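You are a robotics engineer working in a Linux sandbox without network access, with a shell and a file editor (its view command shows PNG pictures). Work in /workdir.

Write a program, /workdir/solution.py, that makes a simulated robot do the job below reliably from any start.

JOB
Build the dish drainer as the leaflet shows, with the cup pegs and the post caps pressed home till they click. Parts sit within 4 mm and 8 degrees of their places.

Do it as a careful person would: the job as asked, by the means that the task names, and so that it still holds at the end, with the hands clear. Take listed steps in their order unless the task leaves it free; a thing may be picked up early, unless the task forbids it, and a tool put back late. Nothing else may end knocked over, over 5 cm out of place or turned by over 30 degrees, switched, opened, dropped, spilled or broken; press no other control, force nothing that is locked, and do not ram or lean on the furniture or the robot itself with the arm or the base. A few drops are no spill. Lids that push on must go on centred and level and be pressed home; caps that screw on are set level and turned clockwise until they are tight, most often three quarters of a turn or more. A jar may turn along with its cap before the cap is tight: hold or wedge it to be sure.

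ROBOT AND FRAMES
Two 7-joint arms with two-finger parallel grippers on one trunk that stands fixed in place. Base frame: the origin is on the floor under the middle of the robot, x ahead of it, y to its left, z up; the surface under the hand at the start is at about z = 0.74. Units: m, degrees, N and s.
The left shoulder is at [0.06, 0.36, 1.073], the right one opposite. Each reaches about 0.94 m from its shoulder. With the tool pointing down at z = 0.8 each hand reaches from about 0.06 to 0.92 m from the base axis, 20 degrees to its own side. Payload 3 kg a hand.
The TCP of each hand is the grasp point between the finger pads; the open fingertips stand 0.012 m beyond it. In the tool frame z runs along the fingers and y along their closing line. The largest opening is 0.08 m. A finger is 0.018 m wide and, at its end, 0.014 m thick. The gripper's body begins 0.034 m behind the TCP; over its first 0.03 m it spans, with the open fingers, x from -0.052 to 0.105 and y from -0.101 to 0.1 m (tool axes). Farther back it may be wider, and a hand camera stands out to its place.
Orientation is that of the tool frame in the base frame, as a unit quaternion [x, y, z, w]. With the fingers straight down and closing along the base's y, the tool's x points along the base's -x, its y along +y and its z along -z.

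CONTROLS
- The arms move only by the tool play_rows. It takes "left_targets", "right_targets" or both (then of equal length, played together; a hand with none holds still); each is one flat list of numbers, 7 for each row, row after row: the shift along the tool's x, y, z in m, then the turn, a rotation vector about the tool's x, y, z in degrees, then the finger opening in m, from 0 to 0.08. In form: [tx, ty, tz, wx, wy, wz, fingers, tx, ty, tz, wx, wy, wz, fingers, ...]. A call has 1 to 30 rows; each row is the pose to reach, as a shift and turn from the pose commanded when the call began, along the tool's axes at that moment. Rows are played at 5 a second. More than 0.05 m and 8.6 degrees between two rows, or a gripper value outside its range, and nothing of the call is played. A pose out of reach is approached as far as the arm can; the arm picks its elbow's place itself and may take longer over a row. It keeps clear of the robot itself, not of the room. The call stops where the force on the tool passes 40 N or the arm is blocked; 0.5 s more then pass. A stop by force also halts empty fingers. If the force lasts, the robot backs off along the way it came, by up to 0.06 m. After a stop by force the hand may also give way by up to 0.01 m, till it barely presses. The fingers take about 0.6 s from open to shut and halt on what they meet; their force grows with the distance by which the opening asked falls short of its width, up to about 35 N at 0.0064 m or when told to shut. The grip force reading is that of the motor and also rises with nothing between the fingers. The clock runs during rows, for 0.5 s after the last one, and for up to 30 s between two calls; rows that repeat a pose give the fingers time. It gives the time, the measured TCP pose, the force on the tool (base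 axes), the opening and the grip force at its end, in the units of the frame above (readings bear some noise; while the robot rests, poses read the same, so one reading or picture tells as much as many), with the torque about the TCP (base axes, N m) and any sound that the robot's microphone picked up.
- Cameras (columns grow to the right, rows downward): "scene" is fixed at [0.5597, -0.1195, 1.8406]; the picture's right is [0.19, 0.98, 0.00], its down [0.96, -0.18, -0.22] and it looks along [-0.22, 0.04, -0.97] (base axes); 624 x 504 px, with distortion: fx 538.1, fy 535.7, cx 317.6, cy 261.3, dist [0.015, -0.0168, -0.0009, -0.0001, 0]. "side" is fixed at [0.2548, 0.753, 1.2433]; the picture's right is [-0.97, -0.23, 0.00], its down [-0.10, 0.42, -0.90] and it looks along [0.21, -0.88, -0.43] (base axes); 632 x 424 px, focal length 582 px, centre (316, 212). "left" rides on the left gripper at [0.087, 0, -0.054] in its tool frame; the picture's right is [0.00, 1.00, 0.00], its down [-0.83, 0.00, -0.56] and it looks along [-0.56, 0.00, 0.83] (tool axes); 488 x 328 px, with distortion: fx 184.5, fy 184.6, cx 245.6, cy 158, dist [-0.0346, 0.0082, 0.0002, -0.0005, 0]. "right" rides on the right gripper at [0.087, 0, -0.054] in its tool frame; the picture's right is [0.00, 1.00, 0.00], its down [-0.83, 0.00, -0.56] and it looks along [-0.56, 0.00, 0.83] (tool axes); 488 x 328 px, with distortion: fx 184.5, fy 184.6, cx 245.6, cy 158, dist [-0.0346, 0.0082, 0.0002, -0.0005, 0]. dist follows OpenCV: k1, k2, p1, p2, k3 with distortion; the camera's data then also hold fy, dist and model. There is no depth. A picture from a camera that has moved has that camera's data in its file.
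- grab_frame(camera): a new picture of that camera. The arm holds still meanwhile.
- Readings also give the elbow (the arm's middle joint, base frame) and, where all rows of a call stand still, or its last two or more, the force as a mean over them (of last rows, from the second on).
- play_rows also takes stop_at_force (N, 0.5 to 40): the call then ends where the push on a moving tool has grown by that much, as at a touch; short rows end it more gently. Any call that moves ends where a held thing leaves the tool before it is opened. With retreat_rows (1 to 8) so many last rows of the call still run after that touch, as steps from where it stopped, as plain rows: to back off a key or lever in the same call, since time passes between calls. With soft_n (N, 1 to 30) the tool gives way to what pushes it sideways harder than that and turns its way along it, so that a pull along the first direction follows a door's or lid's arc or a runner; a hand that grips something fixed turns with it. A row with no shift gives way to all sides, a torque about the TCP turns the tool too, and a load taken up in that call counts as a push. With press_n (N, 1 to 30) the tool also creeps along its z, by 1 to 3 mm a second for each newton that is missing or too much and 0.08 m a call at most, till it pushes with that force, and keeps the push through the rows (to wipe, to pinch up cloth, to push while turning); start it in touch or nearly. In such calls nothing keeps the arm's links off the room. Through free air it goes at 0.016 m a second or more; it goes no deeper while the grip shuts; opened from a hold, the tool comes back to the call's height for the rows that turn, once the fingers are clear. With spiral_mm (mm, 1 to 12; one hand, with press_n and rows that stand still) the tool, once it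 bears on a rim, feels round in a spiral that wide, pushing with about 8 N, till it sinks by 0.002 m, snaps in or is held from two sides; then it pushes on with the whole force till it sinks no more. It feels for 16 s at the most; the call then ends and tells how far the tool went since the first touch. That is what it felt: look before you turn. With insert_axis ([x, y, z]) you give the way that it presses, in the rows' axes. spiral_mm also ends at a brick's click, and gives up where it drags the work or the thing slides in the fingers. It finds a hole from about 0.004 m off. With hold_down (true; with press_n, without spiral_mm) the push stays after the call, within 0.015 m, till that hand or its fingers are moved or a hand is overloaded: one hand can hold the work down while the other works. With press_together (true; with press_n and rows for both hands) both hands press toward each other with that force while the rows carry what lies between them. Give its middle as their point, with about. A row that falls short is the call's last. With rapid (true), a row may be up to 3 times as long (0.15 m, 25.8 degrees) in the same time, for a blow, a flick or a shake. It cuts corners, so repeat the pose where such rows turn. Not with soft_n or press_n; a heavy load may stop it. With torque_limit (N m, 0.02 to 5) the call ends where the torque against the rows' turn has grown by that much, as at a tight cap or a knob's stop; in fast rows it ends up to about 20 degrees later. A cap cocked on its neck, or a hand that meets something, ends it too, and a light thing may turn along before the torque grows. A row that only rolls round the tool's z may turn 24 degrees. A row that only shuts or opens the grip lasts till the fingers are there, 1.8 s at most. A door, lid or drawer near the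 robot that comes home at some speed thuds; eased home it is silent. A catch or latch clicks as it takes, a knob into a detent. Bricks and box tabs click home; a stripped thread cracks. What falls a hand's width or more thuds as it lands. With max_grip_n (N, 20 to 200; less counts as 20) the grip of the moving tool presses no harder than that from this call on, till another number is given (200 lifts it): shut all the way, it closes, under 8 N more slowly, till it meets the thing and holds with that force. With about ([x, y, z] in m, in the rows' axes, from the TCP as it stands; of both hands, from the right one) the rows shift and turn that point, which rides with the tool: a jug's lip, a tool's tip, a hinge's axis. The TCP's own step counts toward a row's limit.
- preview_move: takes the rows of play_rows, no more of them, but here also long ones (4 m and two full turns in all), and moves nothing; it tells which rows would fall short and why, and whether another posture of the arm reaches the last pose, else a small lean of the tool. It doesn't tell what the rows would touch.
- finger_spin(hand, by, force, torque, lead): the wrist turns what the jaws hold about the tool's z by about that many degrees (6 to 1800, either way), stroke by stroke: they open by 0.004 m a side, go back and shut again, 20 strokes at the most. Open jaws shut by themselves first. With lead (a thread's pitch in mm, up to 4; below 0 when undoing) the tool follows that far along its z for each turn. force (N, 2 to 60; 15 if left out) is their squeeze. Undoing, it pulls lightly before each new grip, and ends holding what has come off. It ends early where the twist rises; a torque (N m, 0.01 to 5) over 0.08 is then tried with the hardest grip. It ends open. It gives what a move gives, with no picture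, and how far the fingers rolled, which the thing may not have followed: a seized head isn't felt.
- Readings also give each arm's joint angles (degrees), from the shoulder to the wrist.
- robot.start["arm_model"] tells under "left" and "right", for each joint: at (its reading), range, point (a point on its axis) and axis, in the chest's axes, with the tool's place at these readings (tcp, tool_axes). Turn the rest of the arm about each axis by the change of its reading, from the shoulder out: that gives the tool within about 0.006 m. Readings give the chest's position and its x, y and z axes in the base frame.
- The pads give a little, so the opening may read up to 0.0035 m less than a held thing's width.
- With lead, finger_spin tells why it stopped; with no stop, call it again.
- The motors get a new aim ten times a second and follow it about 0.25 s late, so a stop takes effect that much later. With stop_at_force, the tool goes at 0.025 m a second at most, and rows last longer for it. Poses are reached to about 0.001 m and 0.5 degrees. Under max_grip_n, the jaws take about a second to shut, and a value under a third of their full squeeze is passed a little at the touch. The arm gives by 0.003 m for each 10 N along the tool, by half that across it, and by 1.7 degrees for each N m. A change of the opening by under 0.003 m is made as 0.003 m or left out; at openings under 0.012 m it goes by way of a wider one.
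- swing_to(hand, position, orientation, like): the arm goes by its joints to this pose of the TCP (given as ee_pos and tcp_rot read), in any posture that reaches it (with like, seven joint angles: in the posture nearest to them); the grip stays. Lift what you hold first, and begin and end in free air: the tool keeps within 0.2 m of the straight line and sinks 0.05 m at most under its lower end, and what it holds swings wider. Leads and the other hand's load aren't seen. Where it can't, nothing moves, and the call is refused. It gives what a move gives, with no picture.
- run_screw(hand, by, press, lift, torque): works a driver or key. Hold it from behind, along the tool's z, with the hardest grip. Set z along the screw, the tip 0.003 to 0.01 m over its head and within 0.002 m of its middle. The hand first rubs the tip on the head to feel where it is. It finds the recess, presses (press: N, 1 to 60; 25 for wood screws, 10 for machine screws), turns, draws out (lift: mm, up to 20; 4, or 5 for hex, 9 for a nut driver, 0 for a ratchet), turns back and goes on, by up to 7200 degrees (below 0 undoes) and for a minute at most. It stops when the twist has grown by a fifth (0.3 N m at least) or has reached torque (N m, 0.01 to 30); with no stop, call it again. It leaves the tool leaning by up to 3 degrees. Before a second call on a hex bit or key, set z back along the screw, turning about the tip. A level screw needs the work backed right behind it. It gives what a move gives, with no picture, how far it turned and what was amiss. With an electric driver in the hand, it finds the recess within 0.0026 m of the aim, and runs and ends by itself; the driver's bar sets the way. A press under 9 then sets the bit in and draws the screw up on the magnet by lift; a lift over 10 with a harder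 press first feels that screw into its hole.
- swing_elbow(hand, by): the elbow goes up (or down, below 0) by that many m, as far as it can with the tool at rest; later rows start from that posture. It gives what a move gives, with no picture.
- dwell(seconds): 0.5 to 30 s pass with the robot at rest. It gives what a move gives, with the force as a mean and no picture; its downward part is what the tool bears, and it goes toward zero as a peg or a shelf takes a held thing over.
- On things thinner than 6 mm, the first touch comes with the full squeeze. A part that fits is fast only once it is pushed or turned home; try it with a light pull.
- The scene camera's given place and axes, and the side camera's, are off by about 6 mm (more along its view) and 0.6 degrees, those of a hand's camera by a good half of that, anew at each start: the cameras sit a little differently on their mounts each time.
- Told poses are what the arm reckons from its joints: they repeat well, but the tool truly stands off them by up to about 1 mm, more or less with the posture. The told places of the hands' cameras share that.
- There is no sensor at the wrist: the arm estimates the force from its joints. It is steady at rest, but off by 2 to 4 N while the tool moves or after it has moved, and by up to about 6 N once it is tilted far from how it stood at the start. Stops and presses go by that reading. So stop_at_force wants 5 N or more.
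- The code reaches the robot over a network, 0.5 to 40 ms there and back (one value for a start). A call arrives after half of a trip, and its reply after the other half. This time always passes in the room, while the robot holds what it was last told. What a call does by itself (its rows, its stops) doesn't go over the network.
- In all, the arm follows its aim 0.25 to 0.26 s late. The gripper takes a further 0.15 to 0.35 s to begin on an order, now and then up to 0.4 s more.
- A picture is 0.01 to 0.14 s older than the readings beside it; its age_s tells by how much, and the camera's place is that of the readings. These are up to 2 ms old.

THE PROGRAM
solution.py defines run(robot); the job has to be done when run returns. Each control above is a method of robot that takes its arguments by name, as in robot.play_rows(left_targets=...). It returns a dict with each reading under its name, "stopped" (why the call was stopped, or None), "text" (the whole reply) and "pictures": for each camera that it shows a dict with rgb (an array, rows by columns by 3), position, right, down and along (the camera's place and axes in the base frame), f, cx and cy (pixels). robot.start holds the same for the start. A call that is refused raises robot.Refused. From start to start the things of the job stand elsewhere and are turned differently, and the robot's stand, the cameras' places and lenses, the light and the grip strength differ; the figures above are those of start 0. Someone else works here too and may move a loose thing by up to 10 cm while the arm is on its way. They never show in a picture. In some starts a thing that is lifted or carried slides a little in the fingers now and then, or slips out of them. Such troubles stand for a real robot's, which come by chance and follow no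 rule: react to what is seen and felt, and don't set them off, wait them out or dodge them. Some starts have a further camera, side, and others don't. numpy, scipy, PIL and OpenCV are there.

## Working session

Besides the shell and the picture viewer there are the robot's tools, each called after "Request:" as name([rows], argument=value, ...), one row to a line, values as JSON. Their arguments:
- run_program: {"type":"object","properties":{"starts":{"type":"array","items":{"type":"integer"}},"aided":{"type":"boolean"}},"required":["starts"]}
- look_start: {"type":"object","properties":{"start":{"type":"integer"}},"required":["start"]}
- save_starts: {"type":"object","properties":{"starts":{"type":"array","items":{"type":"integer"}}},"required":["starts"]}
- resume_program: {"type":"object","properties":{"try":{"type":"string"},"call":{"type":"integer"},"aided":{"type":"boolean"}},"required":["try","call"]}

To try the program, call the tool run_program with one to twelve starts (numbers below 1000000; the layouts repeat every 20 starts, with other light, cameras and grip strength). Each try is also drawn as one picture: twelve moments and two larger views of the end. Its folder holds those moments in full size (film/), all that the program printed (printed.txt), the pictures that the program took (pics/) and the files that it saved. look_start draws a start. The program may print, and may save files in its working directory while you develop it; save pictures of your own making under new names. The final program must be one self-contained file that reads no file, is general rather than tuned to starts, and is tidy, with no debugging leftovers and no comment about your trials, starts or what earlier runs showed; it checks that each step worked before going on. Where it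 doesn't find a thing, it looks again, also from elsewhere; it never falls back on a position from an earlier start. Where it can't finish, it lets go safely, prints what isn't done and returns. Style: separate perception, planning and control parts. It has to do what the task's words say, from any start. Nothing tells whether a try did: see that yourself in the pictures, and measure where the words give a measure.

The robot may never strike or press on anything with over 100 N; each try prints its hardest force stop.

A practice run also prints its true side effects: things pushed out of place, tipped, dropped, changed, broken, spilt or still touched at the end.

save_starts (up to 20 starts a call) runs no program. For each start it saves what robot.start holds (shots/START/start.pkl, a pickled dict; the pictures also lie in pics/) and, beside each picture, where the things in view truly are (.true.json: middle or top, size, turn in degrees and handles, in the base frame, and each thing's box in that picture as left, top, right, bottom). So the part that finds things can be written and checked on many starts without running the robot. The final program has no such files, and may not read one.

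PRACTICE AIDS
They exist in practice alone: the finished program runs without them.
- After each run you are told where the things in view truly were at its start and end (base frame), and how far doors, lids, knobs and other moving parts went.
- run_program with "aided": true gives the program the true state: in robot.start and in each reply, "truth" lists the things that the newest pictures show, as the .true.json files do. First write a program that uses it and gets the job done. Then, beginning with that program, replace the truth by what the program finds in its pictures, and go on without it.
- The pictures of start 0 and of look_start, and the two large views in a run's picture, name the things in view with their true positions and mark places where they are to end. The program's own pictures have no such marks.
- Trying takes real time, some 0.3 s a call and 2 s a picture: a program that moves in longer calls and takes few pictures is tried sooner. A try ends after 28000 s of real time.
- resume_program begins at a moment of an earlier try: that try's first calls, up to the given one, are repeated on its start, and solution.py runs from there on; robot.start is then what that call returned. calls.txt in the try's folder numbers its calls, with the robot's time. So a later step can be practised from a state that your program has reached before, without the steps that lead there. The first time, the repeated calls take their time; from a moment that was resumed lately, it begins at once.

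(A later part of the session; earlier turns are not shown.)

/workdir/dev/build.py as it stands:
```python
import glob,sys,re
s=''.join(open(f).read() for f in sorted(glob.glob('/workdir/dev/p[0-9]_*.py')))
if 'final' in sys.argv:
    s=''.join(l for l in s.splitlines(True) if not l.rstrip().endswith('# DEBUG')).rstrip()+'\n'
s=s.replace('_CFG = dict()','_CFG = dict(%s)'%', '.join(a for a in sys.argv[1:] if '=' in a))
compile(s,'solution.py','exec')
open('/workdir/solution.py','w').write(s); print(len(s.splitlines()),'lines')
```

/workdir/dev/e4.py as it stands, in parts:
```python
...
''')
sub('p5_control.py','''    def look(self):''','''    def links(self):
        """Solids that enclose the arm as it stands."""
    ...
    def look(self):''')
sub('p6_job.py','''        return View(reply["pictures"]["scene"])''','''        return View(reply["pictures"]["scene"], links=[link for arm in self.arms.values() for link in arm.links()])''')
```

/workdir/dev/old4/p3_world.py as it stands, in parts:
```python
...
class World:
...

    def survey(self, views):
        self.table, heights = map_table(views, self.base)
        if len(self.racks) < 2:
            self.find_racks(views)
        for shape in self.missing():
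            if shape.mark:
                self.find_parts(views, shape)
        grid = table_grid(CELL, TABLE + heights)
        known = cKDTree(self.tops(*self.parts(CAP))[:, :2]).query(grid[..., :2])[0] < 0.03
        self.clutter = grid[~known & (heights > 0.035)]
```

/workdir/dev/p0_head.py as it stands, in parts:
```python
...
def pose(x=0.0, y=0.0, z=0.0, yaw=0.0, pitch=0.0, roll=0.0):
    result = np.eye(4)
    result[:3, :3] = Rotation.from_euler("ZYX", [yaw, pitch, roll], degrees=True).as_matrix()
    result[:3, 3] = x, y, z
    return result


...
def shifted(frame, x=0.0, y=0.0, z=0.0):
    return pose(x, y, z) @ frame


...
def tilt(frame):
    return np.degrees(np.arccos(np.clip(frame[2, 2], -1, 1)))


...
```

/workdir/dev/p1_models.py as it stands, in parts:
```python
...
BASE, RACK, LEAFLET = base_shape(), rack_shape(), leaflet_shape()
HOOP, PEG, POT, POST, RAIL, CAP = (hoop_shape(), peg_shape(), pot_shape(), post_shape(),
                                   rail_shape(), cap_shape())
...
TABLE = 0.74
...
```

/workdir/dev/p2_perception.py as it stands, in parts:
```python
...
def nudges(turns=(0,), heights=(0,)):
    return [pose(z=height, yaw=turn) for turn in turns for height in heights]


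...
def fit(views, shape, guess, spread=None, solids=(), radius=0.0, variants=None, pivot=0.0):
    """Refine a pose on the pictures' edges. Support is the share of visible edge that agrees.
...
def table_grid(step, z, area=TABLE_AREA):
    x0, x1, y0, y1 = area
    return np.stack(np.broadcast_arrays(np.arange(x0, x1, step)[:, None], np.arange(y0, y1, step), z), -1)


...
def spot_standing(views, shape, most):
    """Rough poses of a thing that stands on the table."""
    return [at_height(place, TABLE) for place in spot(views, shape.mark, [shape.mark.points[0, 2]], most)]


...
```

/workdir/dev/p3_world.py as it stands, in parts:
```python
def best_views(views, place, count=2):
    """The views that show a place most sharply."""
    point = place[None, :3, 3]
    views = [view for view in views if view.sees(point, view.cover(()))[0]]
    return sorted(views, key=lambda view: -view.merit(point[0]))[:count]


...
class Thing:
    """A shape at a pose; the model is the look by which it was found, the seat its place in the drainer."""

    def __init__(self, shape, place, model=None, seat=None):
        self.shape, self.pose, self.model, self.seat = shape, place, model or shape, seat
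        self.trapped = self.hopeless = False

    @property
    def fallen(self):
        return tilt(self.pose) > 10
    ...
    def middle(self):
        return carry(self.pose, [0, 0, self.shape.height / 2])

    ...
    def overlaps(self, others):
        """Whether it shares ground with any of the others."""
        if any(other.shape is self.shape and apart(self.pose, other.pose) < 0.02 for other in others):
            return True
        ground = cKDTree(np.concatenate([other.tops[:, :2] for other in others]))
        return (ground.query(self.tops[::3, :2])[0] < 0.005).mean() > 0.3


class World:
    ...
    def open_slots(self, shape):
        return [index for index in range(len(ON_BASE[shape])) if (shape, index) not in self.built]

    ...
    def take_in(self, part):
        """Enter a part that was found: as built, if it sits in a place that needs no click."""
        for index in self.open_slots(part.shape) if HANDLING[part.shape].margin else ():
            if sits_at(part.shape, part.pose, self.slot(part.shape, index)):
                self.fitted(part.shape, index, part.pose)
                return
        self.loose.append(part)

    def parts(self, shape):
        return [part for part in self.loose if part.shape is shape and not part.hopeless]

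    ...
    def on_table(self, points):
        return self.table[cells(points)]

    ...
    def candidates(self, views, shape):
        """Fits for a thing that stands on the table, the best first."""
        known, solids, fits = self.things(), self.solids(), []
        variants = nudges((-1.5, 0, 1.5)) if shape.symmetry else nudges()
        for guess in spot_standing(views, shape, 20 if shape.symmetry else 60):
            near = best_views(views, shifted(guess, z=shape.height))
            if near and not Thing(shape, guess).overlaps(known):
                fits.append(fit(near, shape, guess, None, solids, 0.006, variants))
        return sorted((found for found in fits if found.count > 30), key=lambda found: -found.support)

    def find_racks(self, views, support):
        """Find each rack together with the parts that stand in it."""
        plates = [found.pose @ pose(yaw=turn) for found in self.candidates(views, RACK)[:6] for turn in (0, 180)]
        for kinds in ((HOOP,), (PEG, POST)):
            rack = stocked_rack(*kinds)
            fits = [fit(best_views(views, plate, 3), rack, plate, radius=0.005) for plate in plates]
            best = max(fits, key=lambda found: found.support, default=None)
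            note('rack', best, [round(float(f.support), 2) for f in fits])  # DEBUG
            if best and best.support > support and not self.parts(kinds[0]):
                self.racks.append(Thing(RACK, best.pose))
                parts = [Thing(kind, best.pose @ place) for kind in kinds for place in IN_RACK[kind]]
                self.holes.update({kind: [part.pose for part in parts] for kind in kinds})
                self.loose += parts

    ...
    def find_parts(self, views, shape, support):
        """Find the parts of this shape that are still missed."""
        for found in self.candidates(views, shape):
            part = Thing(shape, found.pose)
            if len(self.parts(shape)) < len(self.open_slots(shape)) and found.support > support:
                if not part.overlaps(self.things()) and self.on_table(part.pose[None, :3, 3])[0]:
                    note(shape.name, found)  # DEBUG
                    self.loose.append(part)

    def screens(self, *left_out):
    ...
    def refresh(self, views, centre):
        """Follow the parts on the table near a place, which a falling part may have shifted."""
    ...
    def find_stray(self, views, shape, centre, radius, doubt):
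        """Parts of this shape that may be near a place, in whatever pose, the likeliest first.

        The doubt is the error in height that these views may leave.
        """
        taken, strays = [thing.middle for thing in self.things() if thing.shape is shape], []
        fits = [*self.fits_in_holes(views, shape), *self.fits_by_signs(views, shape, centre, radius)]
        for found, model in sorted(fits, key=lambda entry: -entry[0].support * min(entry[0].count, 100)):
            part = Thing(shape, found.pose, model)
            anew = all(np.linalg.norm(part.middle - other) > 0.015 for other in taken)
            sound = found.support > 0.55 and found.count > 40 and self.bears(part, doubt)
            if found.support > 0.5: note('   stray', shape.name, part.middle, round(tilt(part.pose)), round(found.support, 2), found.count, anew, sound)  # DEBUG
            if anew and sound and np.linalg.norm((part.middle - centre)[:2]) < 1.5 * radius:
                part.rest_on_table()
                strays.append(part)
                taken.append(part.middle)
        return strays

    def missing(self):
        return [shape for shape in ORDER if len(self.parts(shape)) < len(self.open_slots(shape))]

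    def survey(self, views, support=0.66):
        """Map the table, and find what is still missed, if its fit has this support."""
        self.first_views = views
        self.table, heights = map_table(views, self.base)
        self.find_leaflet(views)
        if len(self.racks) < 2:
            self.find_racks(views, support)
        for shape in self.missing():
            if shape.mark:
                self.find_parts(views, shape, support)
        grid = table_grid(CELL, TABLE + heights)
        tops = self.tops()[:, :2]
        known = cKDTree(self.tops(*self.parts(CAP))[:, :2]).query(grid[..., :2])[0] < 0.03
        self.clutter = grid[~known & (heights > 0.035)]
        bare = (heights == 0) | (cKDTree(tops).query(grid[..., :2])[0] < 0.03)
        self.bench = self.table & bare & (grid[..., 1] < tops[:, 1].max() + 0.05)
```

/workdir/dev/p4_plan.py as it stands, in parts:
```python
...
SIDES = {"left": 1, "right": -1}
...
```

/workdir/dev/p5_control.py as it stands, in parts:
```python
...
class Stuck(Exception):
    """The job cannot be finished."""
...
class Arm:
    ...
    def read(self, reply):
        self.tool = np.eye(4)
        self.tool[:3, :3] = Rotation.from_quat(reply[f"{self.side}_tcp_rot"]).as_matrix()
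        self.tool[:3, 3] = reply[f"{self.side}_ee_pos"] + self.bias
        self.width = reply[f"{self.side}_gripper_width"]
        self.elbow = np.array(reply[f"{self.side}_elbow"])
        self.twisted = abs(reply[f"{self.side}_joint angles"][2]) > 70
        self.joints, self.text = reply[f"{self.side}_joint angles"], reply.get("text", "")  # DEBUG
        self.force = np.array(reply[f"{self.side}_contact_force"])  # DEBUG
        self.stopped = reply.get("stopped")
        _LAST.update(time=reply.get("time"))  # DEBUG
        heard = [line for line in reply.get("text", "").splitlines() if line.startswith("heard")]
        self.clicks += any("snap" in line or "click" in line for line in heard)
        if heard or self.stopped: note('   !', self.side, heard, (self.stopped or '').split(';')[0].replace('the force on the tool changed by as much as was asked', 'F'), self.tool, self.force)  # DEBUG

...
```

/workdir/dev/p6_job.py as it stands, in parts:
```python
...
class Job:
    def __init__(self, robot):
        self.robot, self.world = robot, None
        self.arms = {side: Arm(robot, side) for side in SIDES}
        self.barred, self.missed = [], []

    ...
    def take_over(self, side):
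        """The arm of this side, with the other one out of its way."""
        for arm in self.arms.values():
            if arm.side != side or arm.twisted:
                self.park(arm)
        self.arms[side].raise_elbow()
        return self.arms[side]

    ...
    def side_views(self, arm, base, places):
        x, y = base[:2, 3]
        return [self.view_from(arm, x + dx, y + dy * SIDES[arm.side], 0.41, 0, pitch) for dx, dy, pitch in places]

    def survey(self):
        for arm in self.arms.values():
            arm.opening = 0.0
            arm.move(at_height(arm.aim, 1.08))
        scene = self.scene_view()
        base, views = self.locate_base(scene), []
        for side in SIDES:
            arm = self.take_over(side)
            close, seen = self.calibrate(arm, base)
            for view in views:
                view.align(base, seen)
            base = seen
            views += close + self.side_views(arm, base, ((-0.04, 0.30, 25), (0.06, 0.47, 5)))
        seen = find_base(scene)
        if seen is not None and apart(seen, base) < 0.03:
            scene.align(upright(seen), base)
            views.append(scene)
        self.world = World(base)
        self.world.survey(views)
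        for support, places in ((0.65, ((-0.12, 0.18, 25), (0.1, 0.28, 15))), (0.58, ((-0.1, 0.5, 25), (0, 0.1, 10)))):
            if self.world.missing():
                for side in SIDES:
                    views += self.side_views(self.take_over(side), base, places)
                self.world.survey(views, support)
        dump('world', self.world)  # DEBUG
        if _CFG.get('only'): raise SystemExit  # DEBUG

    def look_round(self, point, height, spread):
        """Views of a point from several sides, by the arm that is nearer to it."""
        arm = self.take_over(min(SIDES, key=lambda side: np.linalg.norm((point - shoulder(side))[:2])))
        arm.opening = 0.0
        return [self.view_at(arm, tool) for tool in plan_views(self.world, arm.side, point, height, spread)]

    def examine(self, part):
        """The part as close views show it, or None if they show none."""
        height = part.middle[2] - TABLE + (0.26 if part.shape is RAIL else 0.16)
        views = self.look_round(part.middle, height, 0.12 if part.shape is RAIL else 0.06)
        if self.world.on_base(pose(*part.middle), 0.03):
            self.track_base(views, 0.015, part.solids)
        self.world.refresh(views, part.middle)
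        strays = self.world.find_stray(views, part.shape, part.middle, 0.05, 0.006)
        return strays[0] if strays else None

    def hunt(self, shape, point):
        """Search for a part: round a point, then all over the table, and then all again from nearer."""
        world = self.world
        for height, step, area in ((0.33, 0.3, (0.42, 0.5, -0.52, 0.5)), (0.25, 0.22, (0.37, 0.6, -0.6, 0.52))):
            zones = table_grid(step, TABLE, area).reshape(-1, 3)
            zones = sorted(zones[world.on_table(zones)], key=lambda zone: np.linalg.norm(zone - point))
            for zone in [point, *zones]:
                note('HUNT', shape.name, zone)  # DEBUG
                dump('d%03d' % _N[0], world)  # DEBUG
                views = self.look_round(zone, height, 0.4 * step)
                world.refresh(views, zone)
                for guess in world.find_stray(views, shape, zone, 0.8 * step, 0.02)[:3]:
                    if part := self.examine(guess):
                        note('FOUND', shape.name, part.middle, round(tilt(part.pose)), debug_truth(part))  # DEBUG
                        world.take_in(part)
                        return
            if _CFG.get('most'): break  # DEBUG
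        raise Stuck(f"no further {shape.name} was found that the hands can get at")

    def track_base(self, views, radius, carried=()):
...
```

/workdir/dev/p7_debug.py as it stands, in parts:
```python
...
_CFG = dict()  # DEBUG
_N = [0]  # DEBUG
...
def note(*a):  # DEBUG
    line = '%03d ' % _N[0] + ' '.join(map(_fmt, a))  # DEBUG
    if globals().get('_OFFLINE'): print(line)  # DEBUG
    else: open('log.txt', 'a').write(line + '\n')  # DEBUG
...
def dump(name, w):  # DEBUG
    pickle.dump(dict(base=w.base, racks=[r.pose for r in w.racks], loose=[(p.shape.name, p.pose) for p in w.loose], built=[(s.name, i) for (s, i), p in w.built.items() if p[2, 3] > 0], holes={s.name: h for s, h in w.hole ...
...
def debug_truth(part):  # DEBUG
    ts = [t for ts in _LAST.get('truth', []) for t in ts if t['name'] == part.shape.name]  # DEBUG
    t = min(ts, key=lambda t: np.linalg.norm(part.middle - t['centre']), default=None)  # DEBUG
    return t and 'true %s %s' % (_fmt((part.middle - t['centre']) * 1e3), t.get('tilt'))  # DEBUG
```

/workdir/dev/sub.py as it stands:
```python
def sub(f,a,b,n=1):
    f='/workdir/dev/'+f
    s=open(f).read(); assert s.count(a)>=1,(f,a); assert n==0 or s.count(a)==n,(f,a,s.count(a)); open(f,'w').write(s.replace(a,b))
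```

```bash
cd /workdir/dev; mkdir -p old9; cp p*.py old9/; cat sub.py; python3 - <<'EOF'
from sub import sub
sub('p5_control.py', '''        self.twisted = abs(reply[f"{self.side}_joint angles"][2]) > 70
''', '''        _, _, upper_roll, _, lower_roll, _, _ = reply[f"{self.side}_joint angles"]
        self.twisted = abs(upper_roll) > 70 or abs(lower_roll) > 110
''')
sub('p3_world.py', '''    def __init__(self, shape, place, model=None, seat=None):
        self.shape, self.pose, self.model, self.seat = shape, place, model or shape, seat
        self.trapped = self.hopeless = False
''', '''    def __init__(self, shape, place, model=None, support=1.0, seat=None):
        self.shape, self.pose, self.model, self.support, self.seat = shape, place, model or shape, support, seat
        self.trapped = self.hopeless = False
''')
sub('p3_world.py', '''    """A shape at a pose; the model is the look by which it was found, the seat its place in the drainer."""''',
 '''    """A shape at a pose, with the model and support by which it was found, and its seat in the drainer."""''')
sub('p3_world.py', '''        """Fits for a thing that stands on the table, the best first."""
        known, solids, fits = self.things(), self.solids(), []
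        variants = nudges((-1.5, 0, 1.5)) if shape.symmetry else nudges()
        for guess in spot_standing(views, shape, 20 if shape.symmetry else 60):
            near = best_views(views, shifted(guess, z=shape.height))
            if near and not Thing(shape, guess).overlaps(known):
                fits.append(fit(near, shape, guess, None, solids, 0.006, variants))
        return sorted((found for found in fits if found.count > 30), key=lambda found: -found.support)

    def find_racks(self, views, support):''', '''        """Unknown things on the table that look like this shape, the most alike first."""
        known, solids, things = self.things(), self.solids(), []
        variants = nudges((-1.5, 0, 1.5)) if shape.symmetry else nudges()
        for guess in spot_standing(views, shape, 20 if shape.symmetry else 60):
            near = best_views(views, shifted(guess, z=shape.height))
            if near and self.on_table(guess[None, :3, 3])[0] and not Thing(shape, guess).overlaps(known):
                found = fit(near, shape, guess, None, solids, 0.006, variants)
                if found.count > 30:
                    things.append(Thing(shape, found.pose, support=found.support))
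        return sorted(things, key=lambda thing: -thing.support)

    def find_racks(self, views):''')
sub('p3_world.py', '''        plates = [found.pose @ pose(yaw=turn) for found in self.candidates(views, RACK)[:6] for turn in (0, 180)]''',
'''        plates = [plate.pose @ pose(yaw=turn) for plate in self.candidates(views, RACK)[:6] for turn in (0, 180)]''')
sub('p3_world.py', '''best.support > support and not self.parts(kinds[0])''', '''best.support > 0.63 and not self.parts(kinds[0])''')
sub('p3_world.py', '''        for found in self.candidates(views, shape):
            part = Thing(shape, found.pose)
            if len(self.parts(shape)) < len(self.open_slots(shape)) and found.support > support:
                if not part.overlaps(self.things()) and self.on_table(part.pose[None, :3, 3])[0]:
                    note(shape.name, found)  # DEBUG
                    self.loose.append(part)
''', '''        for part in self.candidates(views, shape):
            if part.support > 0.5 and not part.overlaps(self.things()): note(' cand', shape.name, part.pose, round(part.support, 2), support)  # DEBUG
            if shape in self.missing() and part.support > support and not part.overlaps(self.things()):
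                note(shape.name, part.pose)  # DEBUG
                self.loose.append(part)
''')
sub('p3_world.py', '''            part = Thing(shape, found.pose, model)
''', '''            part = Thing(shape, found.pose, model, found.support)
''')
sub('p3_world.py', '''    def survey(self, views, support=0.66):
        """Map the table, and find what is still missed, if its fit has this support."""''', '''    def survey(self, views):
        """Map the table, and find what is still missed, if it shows beyond doubt."""''')
sub('p3_world.py', '''self.find_racks(views, support)''', '''self.find_racks(views)''')
sub('p3_world.py', '''self.find_parts(views, shape, support)''', '''self.find_parts(views, shape, 0.77)''')
sub('p6_job.py', '''        for support, places in ((0.65, ((-0.12, 0.18, 25), (0.1, 0.28, 15))), (0.58, ((-0.1, 0.5, 25), (0, 0.1, 10)))):
            if self.world.missing():
                for side in SIDES:
                    views += self.side_views(self.take_over(side), base, places)
                self.world.survey(views, support)
        dump('world', self.world)  # DEBUG
        if _CFG.get('only'): raise SystemExit  # DEBUG
''', '''        self.complete_survey(views)
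        dump('world', self.world)  # DEBUG
        if _CFG.get('only'):  # DEBUG
            for shape in (POT, RAIL, CAP):  # DEBUG
                for guess in [g for g in self.world.candidates(views, shape) if g.support > 0.55][:2]:  # DEBUG
                    note('FALSE', shape.name, guess.pose, round(guess.support, 2))  # DEBUG
                    self.world.find_parts(self.look_closely(guess), shape, 2)  # DEBUG
            raise SystemExit  # DEBUG

    def complete_survey(self, views):
        """Look again for what is missed: closely at whatever resembles it, and from further places."""
        world = self.world
        for support, places in ((0.75, ()), (0.7, ((-0.12, 0.18, 25), (0.1, 0.28, 15))),
                                (0.62, ((-0.1, 0.5, 25), (0, 0.1, 10)))):
            if not world.missing():
                return
            for side in SIDES if places else ():
                views += self.side_views(self.take_over(side), world.base, places)
            for shape in world.missing():
                for guess in world.candidates(views, shape)[:5] if shape.mark else ():
                    if shape in world.missing() and not guess.overlaps(world.things()):
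                        note('CLOSER', shape.name, guess.pose, round(guess.support, 2))  # DEBUG
                        world.find_parts(self.look_closely(guess), shape, support)
            world.survey(views)
''')
sub('p6_job.py', '''    def examine(self, part):
        """The part as close views show it, or None if they show none."""
        height = part.middle[2] - TABLE + (0.26 if part.shape is RAIL else 0.16)
        views = self.look_round(part.middle, height, 0.12 if part.shape is RAIL else 0.06)
''', '''    def look_closely(self, part):
        height, spread = (0.26, 0.12) if part.shape is RAIL else (0.16, 0.06)
        return self.look_round(part.middle, part.middle[2] - TABLE + height, spread)

    def examine(self, part):
        """The part as close views show it, or None if they show none."""
        views = self.look_closely(part)
''')
sub('p6_job.py', '''        """Search for a part: round a point, then all over the table, and then all again from nearer."""
        world = self.world
        for height, step, area in ((0.33, 0.3, (0.42, 0.5, -0.52, 0.5)), (0.25, 0.22, (0.37, 0.6, -0.6, 0.52))):
            zones = table_grid(step, TABLE, area).reshape(-1, 3)
            zones = sorted(zones[world.on_table(zones)], key=lambda zone: np.linalg.norm(zone - point))
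            for zone in [point, *zones]:
                note('HUNT', shape.name, zone)  # DEBUG
                dump('d%03d' % _N[0], world)  # DEBUG
                views = self.look_round(zone, height, 0.4 * step)
                world.refresh(views, zone)
                for guess in world.find_stray(views, shape, zone, 0.8 * step, 0.02)[:3]:
                    if part := self.examine(guess):
                        note('FOUND', shape.name, part.middle, round(tilt(part.pose)), debug_truth(part))  # DEBUG
                        world.take_in(part)
                        return
            if _CFG.get('most'): break  # DEBUG
        raise Stuck(f"no further {shape.name} was found that the hands can get at")
''', '''        """Search for a part, and if need be again from nearer; a doubtful find counts if there is no other."""
        for height, step, area in ((0.33, 0.3, (0.42, 0.5, -0.52, 0.5)), (0.25, 0.22, (0.37, 0.6, -0.6, 0.52))):
            finds = []
            for part in self.sweep(shape, point, height, step, area):
                finds.append(part)
                if part.support > 0.65:
                    break
            if finds:
                part = max(finds, key=lambda find: find.support)
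                note('FOUND', shape.name, part.middle, round(tilt(part.pose)), debug_truth(part))  # DEBUG
                self.world.take_in(part)
                return
            if _CFG.get('most'): break  # DEBUG
        raise Stuck(f"no further {shape.name} was found that the hands can get at")
''')
sub('p6_job.py', '''    def hunt(self, shape, point):''', '''    def sweep(self, shape, point, height, step, area):
        """The parts that show round a point, and then in zones all over the table."""
        world = self.world
        zones = table_grid(step, TABLE, area).reshape(-1, 3)
        for zone in [point, *sorted(zones[world.on_table(zones)], key=lambda zone: np.linalg.norm(zone - point))]:
            note('HUNT', shape.name, zone)  # DEBUG
            dump('d%03d' % _N[0], world)  # DEBUG
            views = self.look_round(zone, height, 0.4 * step)
            world.refresh(views, zone)
            yield from filter(None, map(self.examine, world.find_stray(views, shape, zone, 0.8 * step, 0.02)[:3]))

    def hunt(self, shape, point):''')
EOF
python3 build.py only=1
```

```text
def sub(f,a,b,n=1):
    f='/workdir/dev/'+f
    s=open(f).read(); assert s.count(a)>=1,(f,a); assert n==0 or s.count(a)==n,(f,a,s.count(a)); open(f,'w').write(s.replace(a,b))
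2545 lines
```

Request:
run_program(starts=[114,106,108,112,113,115,116,117,118,119], aided=true)

```text
start 114: the program ran to its end; ended at 180 s after 85 calls; force stops 0; side effects: none; picture: runs/032_start114/film.png
truly, at the start (base frame, m): drainer base middle [0.488, -0.271, 0.755], turned -90.0 degrees; plate hoop middle [0.516, -0.501, 0.791], turned -90.0 degrees; corner post middle [0.536, 0.119, 0.809], turned -90.0 degrees; plate hoop middle [0.516, -0.547, 0.791], turned -90.0 degrees; corner post middle [0.536, 0.073, 0.809], turned -90.0 degrees; plate hoop middle [0.516, -0.593, 0.791], turned -90.0 degrees; corner post middle [0.536, 0.027, 0.809], turned -90.0 degrees; plate hoop middle [0.516, -0.639, 0.791], turned -90.0 degrees; corner post middle [0.536, -0.019, 0.809], turned -90.0 degrees; cutlery pot middle [0.358, -0.518, 0.79], turned -96.0 degrees; side rail middle [0.287, -0.223, 0.747], turned -91.0 degrees; cutlery pot middle [0.318, -0.597, 0.79], turned -79.0 degrees; side rail middle [0.352, -0.293, 0.747], turned -91.0 degrees; cup peg middle [0.466, 0.119, 0.792], turned -90.0 degrees; post cap middle [0.394, -0.016, 0.749], turned 43.0 degrees; cup peg middle [0.466, 0.073, 0.792], turned -90.0 degrees
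truly, at the end (base frame, m): drainer base middle [0.488, -0.271, 0.755], turned -90.0 degrees; plate hoop middle [0.516, -0.501, 0.791], turned -90.0 degrees; corner post middle [0.536, 0.119, 0.809], turned -90.0 degrees; plate hoop middle [0.516, -0.547, 0.791], turned -90.0 degrees; corner post middle [0.536, 0.073, 0.809], turned -90.0 degrees; plate hoop middle [0.516, -0.593, 0.791], turned -90.0 degrees; corner post middle [0.536, 0.027, 0.809], turned -90.0 degrees; plate hoop middle [0.516, -0.639, 0.791], turned -90.0 degrees; corner post middle [0.536, -0.019, 0.809], turned -90.0 degrees; cutlery pot middle [0.358, -0.518, 0.79], turned -96.0 degrees; side rail middle [0.287, -0.223, 0.747], turned -91.0 degrees; cutlery pot middle [0.318, -0.597, 0.79], turned -79.0 degrees; side rail middle [0.352, -0.293, 0.747], turned -91.0 degrees; cup peg middle [0.466, 0.119, 0.792], turned -90.0 degrees; post cap middle [0.394, -0.016, 0.749], turned 43.0 degrees; cup peg middle [0.466, 0.073, 0.792], turned -90.0 degrees

start 106: the program ran to its end; ended at 125 s after 55 calls; force stops 0; side effects: none; picture: runs/032_start106/film.png
truly, at the start (base frame, m): drainer base middle [0.487, -0.127, 0.755], turned -92.0 degrees; plate hoop middle [0.516, -0.351, 0.791], turned -90.0 degrees; corner post middle [0.536, 0.269, 0.809], turned -90.0 degrees; plate hoop middle [0.516, -0.397, 0.791], turned -90.0 degrees; corner post middle [0.536, 0.223, 0.809], turned -90.0 degrees; plate hoop middle [0.516, -0.443, 0.791], turned -90.0 degrees; corner post middle [0.536, 0.177, 0.809], turned -90.0 degrees; plate hoop middle [0.516, -0.489, 0.791], turned -90.0 degrees; corner post middle [0.536, 0.131, 0.809], turned -90.0 degrees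; cutlery pot middle [0.309, -0.422, 0.79], turned 168.0 degrees; side rail middle [0.285, -0.133, 0.747], turned -86.0 degrees; cutlery pot middle [0.353, -0.523, 0.79], turned -119.0 degrees; side rail middle [0.347, -0.086, 0.747], turned -88.0 degrees; cup peg middle [0.466, 0.269, 0.792], turned -90.0 degrees; post cap middle [0.362, 0.304, 0.749], turned 38.0 degrees; cup peg middle [0.466, 0.223, 0.792], turned -90.0 degrees
truly, at the end (base frame, m): drainer base middle [0.487, -0.127, 0.755], turned -92.0 degrees; plate hoop middle [0.516, -0.351, 0.791], turned -90.0 degrees; corner post middle [0.536, 0.269, 0.809], turned -90.0 degrees; plate hoop middle [0.516, -0.397, 0.791], turned -90.0 degrees; corner post middle [0.536, 0.223, 0.809], turned -90.0 degrees; plate hoop middle [0.516, -0.443, 0.791], turned -90.0 degrees; corner post middle [0.536, 0.177, 0.809], turned -90.0 degrees; plate hoop middle [0.516, -0.489, 0.791], turned -90.0 degrees; corner post middle [0.536, 0.131, 0.809], turned -90.0 degrees; cutlery pot middle [0.309, -0.422, 0.79], turned 168.0 degrees; side rail middle [0.285, -0.133, 0.747], turned -86.0 degrees; cutlery pot middle [0.353, -0.523, 0.79], turned -119.0 degrees; side rail middle [0.347, -0.086, 0.747], turned -88.0 degrees; cup peg middle [0.466, 0.269, 0.792], turned -90.0 degrees; post cap middle [0.362, 0.304, 0.749], turned 38.0 degrees; cup peg middle [0.466, 0.223, 0.792], turned -90.0 degrees

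start 108: the program ran to its end; ended at 154 s after 67 calls; force stops 0; side effects: none; picture: runs/032_start108/film.png
truly, at the start (base frame, m): drainer base middle [0.598, -0.052, 0.755], turned -95.0 degrees; plate hoop middle [0.616, -0.301, 0.791], turned -90.0 degrees; corner post middle [0.636, 0.319, 0.809], turned -90.0 degrees; plate hoop middle [0.616, -0.347, 0.791], turned -90.0 degrees; corner post middle [0.636, 0.273, 0.809], turned -90.0 degrees; plate hoop middle [0.616, -0.393, 0.791], turned -90.0 degrees; corner post middle [0.636, 0.227, 0.809], turned -90.0 degrees; plate hoop middle [0.616, -0.439, 0.791], turned -90.0 degrees; corner post middle [0.636, 0.181, 0.809], turned -90.0 degrees; cutlery pot middle [0.459, -0.339, 0.79], turned 56.0 degrees; side rail middle [0.381, -0.108, 0.747], turned -92.0 degrees; cutlery pot middle [0.387, -0.466, 0.79], turned 61.0 degrees; side rail middle [0.432, -0.002, 0.747], turned -92.0 degrees; cup peg middle [0.566, 0.319, 0.792], turned -90.0 degrees; post cap middle [0.735, 0.219, 0.749], turned 127.0 degrees; cup peg middle [0.566, 0.273, 0.792], turned -90.0 degrees
truly, at the end (base frame, m): drainer base middle [0.598, -0.052, 0.755], turned -95.0 degrees; plate hoop middle [0.616, -0.301, 0.791], turned -90.0 degrees; corner post middle [0.636, 0.319, 0.809], turned -90.0 degrees; plate hoop middle [0.616, -0.347, 0.791], turned -90.0 degrees; corner post middle [0.636, 0.273, 0.809], turned -90.0 degrees; plate hoop middle [0.616, -0.393, 0.791], turned -90.0 degrees; corner post middle [0.636, 0.227, 0.809], turned -90.0 degrees; plate hoop middle [0.616, -0.439, 0.791], turned -90.0 degrees; corner post middle [0.636, 0.181, 0.809], turned -90.0 degrees;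 cutlery pot middle [0.459, -0.339, 0.79], turned 56.0 degrees; side rail middle [0.381, -0.108, 0.747], turned -92.0 degrees; cutlery pot middle [0.387, -0.466, 0.79], turned 61.0 degrees; side rail middle [0.432, -0.002, 0.747], turned -92.0 degrees; cup peg middle [0.566, 0.319, 0.792], turned -90.0 degrees; post cap middle [0.735, 0.219, 0.749], turned 127.0 degrees; cup peg middle [0.566, 0.273, 0.792], turned -90.0 degrees

start 112: the program ran to its end; ended at 146 s after 65 calls; force stops 0; side effects: none; picture: runs/032_start112/film.png
truly, at the start (base frame, m): drainer base middle [0.508, -0.158, 0.755], turned -95.0 degrees; plate hoop middle [0.516, -0.401, 0.791], turned -90.0 degrees; corner post middle [0.536, 0.219, 0.809], turned -90.0 degrees; plate hoop middle [0.516, -0.447, 0.791], turned -90.0 degrees; corner post middle [0.536, 0.173, 0.809], turned -90.0 degrees; plate hoop middle [0.516, -0.493, 0.791], turned -90.0 degrees; corner post middle [0.536, 0.127, 0.809], turned -90.0 degrees; plate hoop middle [0.516, -0.539, 0.791], turned -90.0 degrees; corner post middle [0.536, 0.081, 0.809], turned -90.0 degrees; cutlery pot middle [0.322, -0.437, 0.79], turned -18.0 degrees; side rail middle [0.29, -0.153, 0.747], turned -89.0 degrees; cutlery pot middle [0.347, -0.542, 0.79], turned -2.0 degrees; side rail middle [0.354, -0.202, 0.747], turned -91.0 degrees; cup peg middle [0.466, 0.219, 0.792], turned -90.0 degrees; post cap middle [0.578, 0.086, 0.749], turned -18.0 degrees; cup peg middle [0.466, 0.173, 0.792], turned -90.0 degrees
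truly, at the end (base frame, m): drainer base middle [0.508, -0.158, 0.755], turned -95.0 degrees; plate hoop middle [0.516, -0.401, 0.791], turned -90.0 degrees; corner post middle [0.536, 0.219, 0.809], turned -90.0 degrees; plate hoop middle [0.516, -0.447, 0.791], turned -90.0 degrees; corner post middle [0.536, 0.173, 0.809], turned -90.0 degrees; plate hoop middle [0.516, -0.493, 0.791], turned -90.0 degrees; corner post middle [0.536, 0.127, 0.809], turned -90.0 degrees; plate hoop middle [0.516, -0.539, 0.791], turned -90.0 degrees; corner post middle [0.536, 0.081, 0.809], turned -90.0 degrees; cutlery pot middle [0.322, -0.437, 0.79], turned -18.0 degrees; side rail middle [0.29, -0.153, 0.747], turned -89.0 degrees; cutlery pot middle [0.347, -0.542, 0.79], turned -2.0 degrees; side rail middle [0.354, -0.202, 0.747], turned -91.0 degrees; cup peg middle [0.466, 0.219, 0.792], turned -90.0 degrees; post cap middle [0.578, 0.086, 0.749], turned -18.0 degrees; cup peg middle [0.466, 0.173, 0.792], turned -90.0 degrees

start 113: the program ran to its end; ended at 176 s after 75 calls; force stops 0; side effects: none; picture: runs/032_start113/film.png
truly, at the start (base frame, m): drainer base middle [0.479, -0.129, 0.755], turned -91.0 degrees; plate hoop middle [0.516, -0.351, 0.791], turned -90.0 degrees; corner post middle [0.536, 0.269, 0.809], turned -90.0 degrees; plate hoop middle [0.516, -0.397, 0.791], turned -90.0 degrees; corner post middle [0.536, 0.223, 0.809], turned -90.0 degrees; plate hoop middle [0.516, -0.443, 0.791], turned -90.0 degrees; corner post middle [0.536, 0.177, 0.809], turned -90.0 degrees; plate hoop middle [0.516, -0.489, 0.791], turned -90.0 degrees; corner post middle [0.536, 0.131, 0.809], turned -90.0 degrees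; cutlery pot middle [0.397, -0.406, 0.79], turned -74.0 degrees; side rail middle [0.284, -0.087, 0.747], turned -90.0 degrees; cutlery pot middle [0.308, -0.425, 0.79], turned -136.0 degrees; side rail middle [0.345, -0.129, 0.747], turned -89.0 degrees; cup peg middle [0.466, 0.269, 0.792], turned -90.0 degrees; post cap middle [0.552, 0.344, 0.749], turned 115.0 degrees; cup peg middle [0.466, 0.223, 0.792], turned -90.0 degrees
truly, at the end (base frame, m): drainer base middle [0.479, -0.129, 0.755], turned -91.0 degrees; plate hoop middle [0.516, -0.351, 0.791], turned -90.0 degrees; corner post middle [0.536, 0.269, 0.809], turned -90.0 degrees; plate hoop middle [0.516, -0.397, 0.791], turned -90.0 degrees; corner post middle [0.536, 0.223, 0.809], turned -90.0 degrees; plate hoop middle [0.516, -0.443, 0.791], turned -90.0 degrees; corner post middle [0.536, 0.177, 0.809], turned -90.0 degrees; plate hoop middle [0.516, -0.489, 0.791], turned -90.0 degrees; corner post middle [0.536, 0.131, 0.809], turned -90.0 degrees; cutlery pot middle [0.397, -0.406, 0.79], turned -74.0 degrees; side rail middle [0.284, -0.087, 0.747], turned -90.0 degrees; cutlery pot middle [0.308, -0.425, 0.79], turned -136.0 degrees; side rail middle [0.345, -0.129, 0.747], turned -89.0 degrees; cup peg middle [0.466, 0.269, 0.792], turned -90.0 degrees; post cap middle [0.552, 0.344, 0.749], turned 115.0 degrees; cup peg middle [0.466, 0.223, 0.792], turned -90.0 degrees

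start 115: the program ran to its end; ended at 128 s after 55 calls; force stops 0; side effects: none; picture: runs/032_start115/film.png
truly, at the start (base frame, m): drainer base middle [0.506, -0.19, 0.755], turned -93.0 degrees; plate hoop middle [0.516, -0.451, 0.791], turned -90.0 degrees; corner post middle [0.536, 0.169, 0.809], turned -90.0 degrees; plate hoop middle [0.516, -0.497, 0.791], turned -90.0 degrees; corner post middle [0.536, 0.123, 0.809], turned -90.0 degrees; plate hoop middle [0.516, -0.543, 0.791], turned -90.0 degrees; corner post middle [0.536, 0.077, 0.809], turned -90.0 degrees; plate hoop middle [0.516, -0.589, 0.791], turned -90.0 degrees; corner post middle [0.536, 0.031, 0.809], turned -90.0 degrees; cutlery pot middle [0.385, -0.446, 0.79], turned -57.0 degrees; side rail middle [0.287, -0.223, 0.747], turned -85.0 degrees; cutlery pot middle [0.386, -0.542, 0.79], turned 145.0 degrees; side rail middle [0.348, -0.21, 0.747], turned -87.0 degrees; cup peg middle [0.466, 0.169, 0.792], turned -90.0 degrees; post cap middle [0.315, 0.099, 0.749], turned 25.0 degrees; cup peg middle [0.466, 0.123, 0.792], turned -90.0 degrees
truly, at the end (base frame, m): drainer base middle [0.506, -0.19, 0.755], turned -93.0 degrees; plate hoop middle [0.516, -0.451, 0.791], turned -90.0 degrees; corner post middle [0.536, 0.169, 0.809], turned -90.0 degrees; plate hoop middle [0.516, -0.497, 0.791], turned -90.0 degrees; corner post middle [0.536, 0.123, 0.809], turned -90.0 degrees; plate hoop middle [0.516, -0.543, 0.791], turned -90.0 degrees; corner post middle [0.536, 0.077, 0.809], turned -90.0 degrees; plate hoop middle [0.516, -0.589, 0.791], turned -90.0 degrees; corner post middle [0.536, 0.031, 0.809], turned -90.0 degrees; cutlery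 pot middle [0.385, -0.446, 0.79], turned -57.0 degrees; side rail middle [0.287, -0.223, 0.747], turned -85.0 degrees; cutlery pot middle [0.386, -0.542, 0.79], turned 145.0 degrees; side rail middle [0.348, -0.21, 0.747], turned -87.0 degrees; cup peg middle [0.466, 0.169, 0.792], turned -90.0 degrees; post cap middle [0.315, 0.099, 0.749], turned 25.0 degrees; cup peg middle [0.466, 0.123, 0.792], turned -90.0 degrees

start 116: the program ran to its end; ended at 113 s after 45 calls; force stops 0; side effects: none; picture: runs/032_start116/film.png
truly, at the start (base frame, m): drainer base middle [0.509, -0.175, 0.755], turned -91.0 degrees; plate hoop middle [0.516, -0.401, 0.791], turned -90.0 degrees; corner post middle [0.536, 0.219, 0.809], turned -90.0 degrees; plate hoop middle [0.516, -0.447, 0.791], turned -90.0 degrees; corner post middle [0.536, 0.173, 0.809], turned -90.0 degrees; plate hoop middle [0.516, -0.493, 0.791], turned -90.0 degrees; corner post middle [0.536, 0.127, 0.809], turned -90.0 degrees; plate hoop middle [0.516, -0.539, 0.791], turned -90.0 degrees; corner post middle [0.536, 0.081, 0.809], turned -90.0 degrees; cutlery pot middle [0.339, -0.421, 0.79], turned -54.0 degrees; side rail middle [0.296, -0.178, 0.747], turned -91.0 degrees; cutlery pot middle [0.35, -0.576, 0.79], turned -21.0 degrees; side rail middle [0.357, -0.155, 0.747], turned -87.0 degrees; cup peg middle [0.466, 0.219, 0.792], turned -90.0 degrees; post cap middle [0.344, 0.157, 0.749], turned 43.0 degrees; cup peg middle [0.466, 0.173, 0.792], turned -90.0 degrees
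truly, at the end (base frame, m): drainer base middle [0.509, -0.175, 0.755], turned -91.0 degrees; plate hoop middle [0.516, -0.401, 0.791], turned -90.0 degrees; corner post middle [0.536, 0.219, 0.809], turned -90.0 degrees; plate hoop middle [0.516, -0.447, 0.791], turned -90.0 degrees; corner post middle [0.536, 0.173, 0.809], turned -90.0 degrees; plate hoop middle [0.516, -0.493, 0.791], turned -90.0 degrees; corner post middle [0.536, 0.127, 0.809], turned -90.0 degrees; plate hoop middle [0.516, -0.539, 0.791], turned -90.0 degrees; corner post middle [0.536, 0.081, 0.809], turned -90.0 degrees; cutlery pot middle [0.339, -0.421, 0.79], turned -54.0 degrees; side rail middle [0.296, -0.178, 0.747], turned -91.0 degrees; cutlery pot middle [0.35, -0.576, 0.79], turned -21.0 degrees; side rail middle [0.357, -0.155, 0.747], turned -87.0 degrees; cup peg middle [0.466, 0.219, 0.792], turned -90.0 degrees; post cap middle [0.344, 0.157, 0.749], turned 43.0 degrees; cup peg middle [0.466, 0.173, 0.792], turned -90.0 degrees

start 117: the program ran to its end; ended at 126 s after 55 calls; force stops 0; side effects: none; picture: runs/032_start117/film.png
truly, at the start (base frame, m): drainer base middle [0.509, -0.161, 0.755], turned -93.0 degrees; plate hoop middle [0.516, -0.401, 0.791], turned -90.0 degrees; corner post middle [0.536, 0.219, 0.809], turned -90.0 degrees; plate hoop middle [0.516, -0.447, 0.791], turned -90.0 degrees; corner post middle [0.536, 0.173, 0.809], turned -90.0 degrees; plate hoop middle [0.516, -0.493, 0.791], turned -90.0 degrees; corner post middle [0.536, 0.127, 0.809], turned -90.0 degrees; plate hoop middle [0.516, -0.539, 0.791], turned -90.0 degrees; corner post middle [0.536, 0.081, 0.809], turned -90.0 degrees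; cutlery pot middle [0.298, -0.395, 0.79], turned 91.0 degrees; side rail middle [0.292, -0.126, 0.747], turned -87.0 degrees; cutlery pot middle [0.327, -0.497, 0.79], turned 52.0 degrees; side rail middle [0.359, -0.238, 0.747], turned 91.0 degrees; cup peg middle [0.466, 0.219, 0.792], turned -90.0 degrees; post cap middle [0.365, 0.136, 0.749], turned 32.0 degrees; cup peg middle [0.466, 0.173, 0.792], turned -90.0 degrees
truly, at the end (base frame, m): drainer base middle [0.509, -0.161, 0.755], turned -93.0 degrees; plate hoop middle [0.516, -0.401, 0.791], turned -90.0 degrees; corner post middle [0.536, 0.219, 0.809], turned -90.0 degrees; plate hoop middle [0.516, -0.447, 0.791], turned -90.0 degrees; corner post middle [0.536, 0.173, 0.809], turned -90.0 degrees; plate hoop middle [0.516, -0.493, 0.791], turned -90.0 degrees; corner post middle [0.536, 0.127, 0.809], turned -90.0 degrees; plate hoop middle [0.516, -0.539, 0.791], turned -90.0 degrees; corner post middle [0.536, 0.081, 0.809], turned -90.0 degrees; cutlery pot middle [0.298, -0.395, 0.79], turned 91.0 degrees; side rail middle [0.292, -0.126, 0.747], turned -87.0 degrees; cutlery pot middle [0.327, -0.497, 0.79], turned 52.0 degrees; side rail middle [0.359, -0.238, 0.747], turned 91.0 degrees; cup peg middle [0.466, 0.219, 0.792], turned -90.0 degrees; post cap middle [0.365, 0.136, 0.749], turned 32.0 degrees; cup peg middle [0.466, 0.173, 0.792], turned -90.0 degrees

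start 118: the program ran to its end; ended at 146 s after 65 calls; force stops 0; side effects: none; picture: runs/032_start118/film.png
truly, at the start (base frame, m): drainer base middle [0.611, -0.055, 0.755], turned -90.0 degrees; plate hoop middle [0.616, -0.301, 0.791], turned -90.0 degrees; corner post middle [0.636, 0.319, 0.809], turned -90.0 degrees; plate hoop middle [0.616, -0.347, 0.791], turned -90.0 degrees; corner post middle [0.636, 0.273, 0.809], turned -90.0 degrees; plate hoop middle [0.616, -0.393, 0.791], turned -90.0 degrees; corner post middle [0.636, 0.227, 0.809], turned -90.0 degrees; plate hoop middle [0.616, -0.439, 0.791], turned -90.0 degrees; corner post middle [0.636, 0.181, 0.809], turned -90.0 degrees; cutlery pot middle [0.404, -0.296, 0.79], turned 27.0 degrees; side rail middle [0.386, -0.065, 0.747], turned -92.0 degrees; cutlery pot middle [0.44, -0.421, 0.79], turned 116.0 degrees; side rail middle [0.469, -0.012, 0.747], turned -94.0 degrees; cup peg middle [0.566, 0.319, 0.792], turned -90.0 degrees; post cap middle [0.748, 0.237, 0.749], turned -161.0 degrees; cup peg middle [0.566, 0.273, 0.792], turned -90.0 degrees
truly, at the end (base frame, m): drainer base middle [0.611, -0.055, 0.755], turned -90.0 degrees; plate hoop middle [0.616, -0.301, 0.791], turned -90.0 degrees; corner post middle [0.636, 0.319, 0.809], turned -90.0 degrees; plate hoop middle [0.616, -0.347, 0.791], turned -90.0 degrees; corner post middle [0.636, 0.273, 0.809], turned -90.0 degrees; plate hoop middle [0.616, -0.393, 0.791], turned -90.0 degrees; corner post middle [0.636, 0.227, 0.809], turned -90.0 degrees; plate hoop middle [0.616, -0.439, 0.791], turned -90.0 degrees; corner post middle [0.636, 0.181, 0.809], turned -90.0 degrees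; cutlery pot middle [0.404, -0.296, 0.79], turned 27.0 degrees; side rail middle [0.386, -0.065, 0.747], turned -92.0 degrees; cutlery pot middle [0.44, -0.421, 0.79], turned 116.0 degrees; side rail middle [0.469, -0.012, 0.747], turned -94.0 degrees; cup peg middle [0.566, 0.319, 0.792], turned -90.0 degrees; post cap middle [0.748, 0.237, 0.749], turned -161.0 degrees; cup peg middle [0.566, 0.273, 0.792], turned -90.0 degrees

start 119: the program ran to its end; ended at 126 s after 55 calls; force stops 0; side effects: none; picture: runs/032_start119/film.png
truly, at the start (base frame, m): drainer base middle [0.498, -0.243, 0.755], turned -95.0 degrees; plate hoop middle [0.516, -0.501, 0.791], turned -90.0 degrees; corner post middle [0.536, 0.119, 0.809], turned -90.0 degrees; plate hoop middle [0.516, -0.547, 0.791], turned -90.0 degrees; corner post middle [0.536, 0.073, 0.809], turned -90.0 degrees; plate hoop middle [0.516, -0.593, 0.791], turned -90.0 degrees; corner post middle [0.536, 0.027, 0.809], turned -90.0 degrees; plate hoop middle [0.516, -0.639, 0.791], turned -90.0 degrees; corner post middle [0.536, -0.019, 0.809], turned -90.0 degrees; cutlery pot middle [0.699, -0.547, 0.79], turned -134.0 degrees; side rail middle [0.302, -0.155, 0.747], turned 93.0 degrees; cutlery pot middle [0.344, -0.598, 0.79], turned -100.0 degrees; side rail middle [0.352, -0.273, 0.747], turned -90.0 degrees; cup peg middle [0.466, 0.119, 0.792], turned -90.0 degrees; post cap middle [0.356, 0.177, 0.749], turned -134.0 degrees; cup peg middle [0.466, 0.073, 0.792], turned -90.0 degrees
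truly, at the end (base frame, m): drainer base middle [0.498, -0.243, 0.755], turned -95.0 degrees; plate hoop middle [0.516, -0.501, 0.791], turned -90.0 degrees; corner post middle [0.536, 0.119, 0.809], turned -90.0 degrees; plate hoop middle [0.516, -0.547, 0.791], turned -90.0 degrees; corner post middle [0.536, 0.073, 0.809], turned -90.0 degrees; plate hoop middle [0.516, -0.593, 0.791], turned -90.0 degrees; corner post middle [0.536, 0.027, 0.809], turned -90.0 degrees; plate hoop middle [0.516, -0.639, 0.791], turned -90.0 degrees; corner post middle [0.536, -0.019, 0.809], turned -90.0 degrees; cutlery pot middle [0.699, -0.547, 0.79], turned -134.0 degrees; side rail middle [0.302, -0.155, 0.747], turned 93.0 degrees; cutlery pot middle [0.344, -0.598, 0.79], turned -100.0 degrees; side rail middle [0.352, -0.273, 0.747], turned -90.0 degrees; cup peg middle [0.466, 0.119, 0.792], turned -90.0 degrees; post cap middle [0.356, 0.177, 0.749], turned -134.0 degrees; cup peg middle [0.466, 0.073, 0.792], turned -90.0 degrees
```

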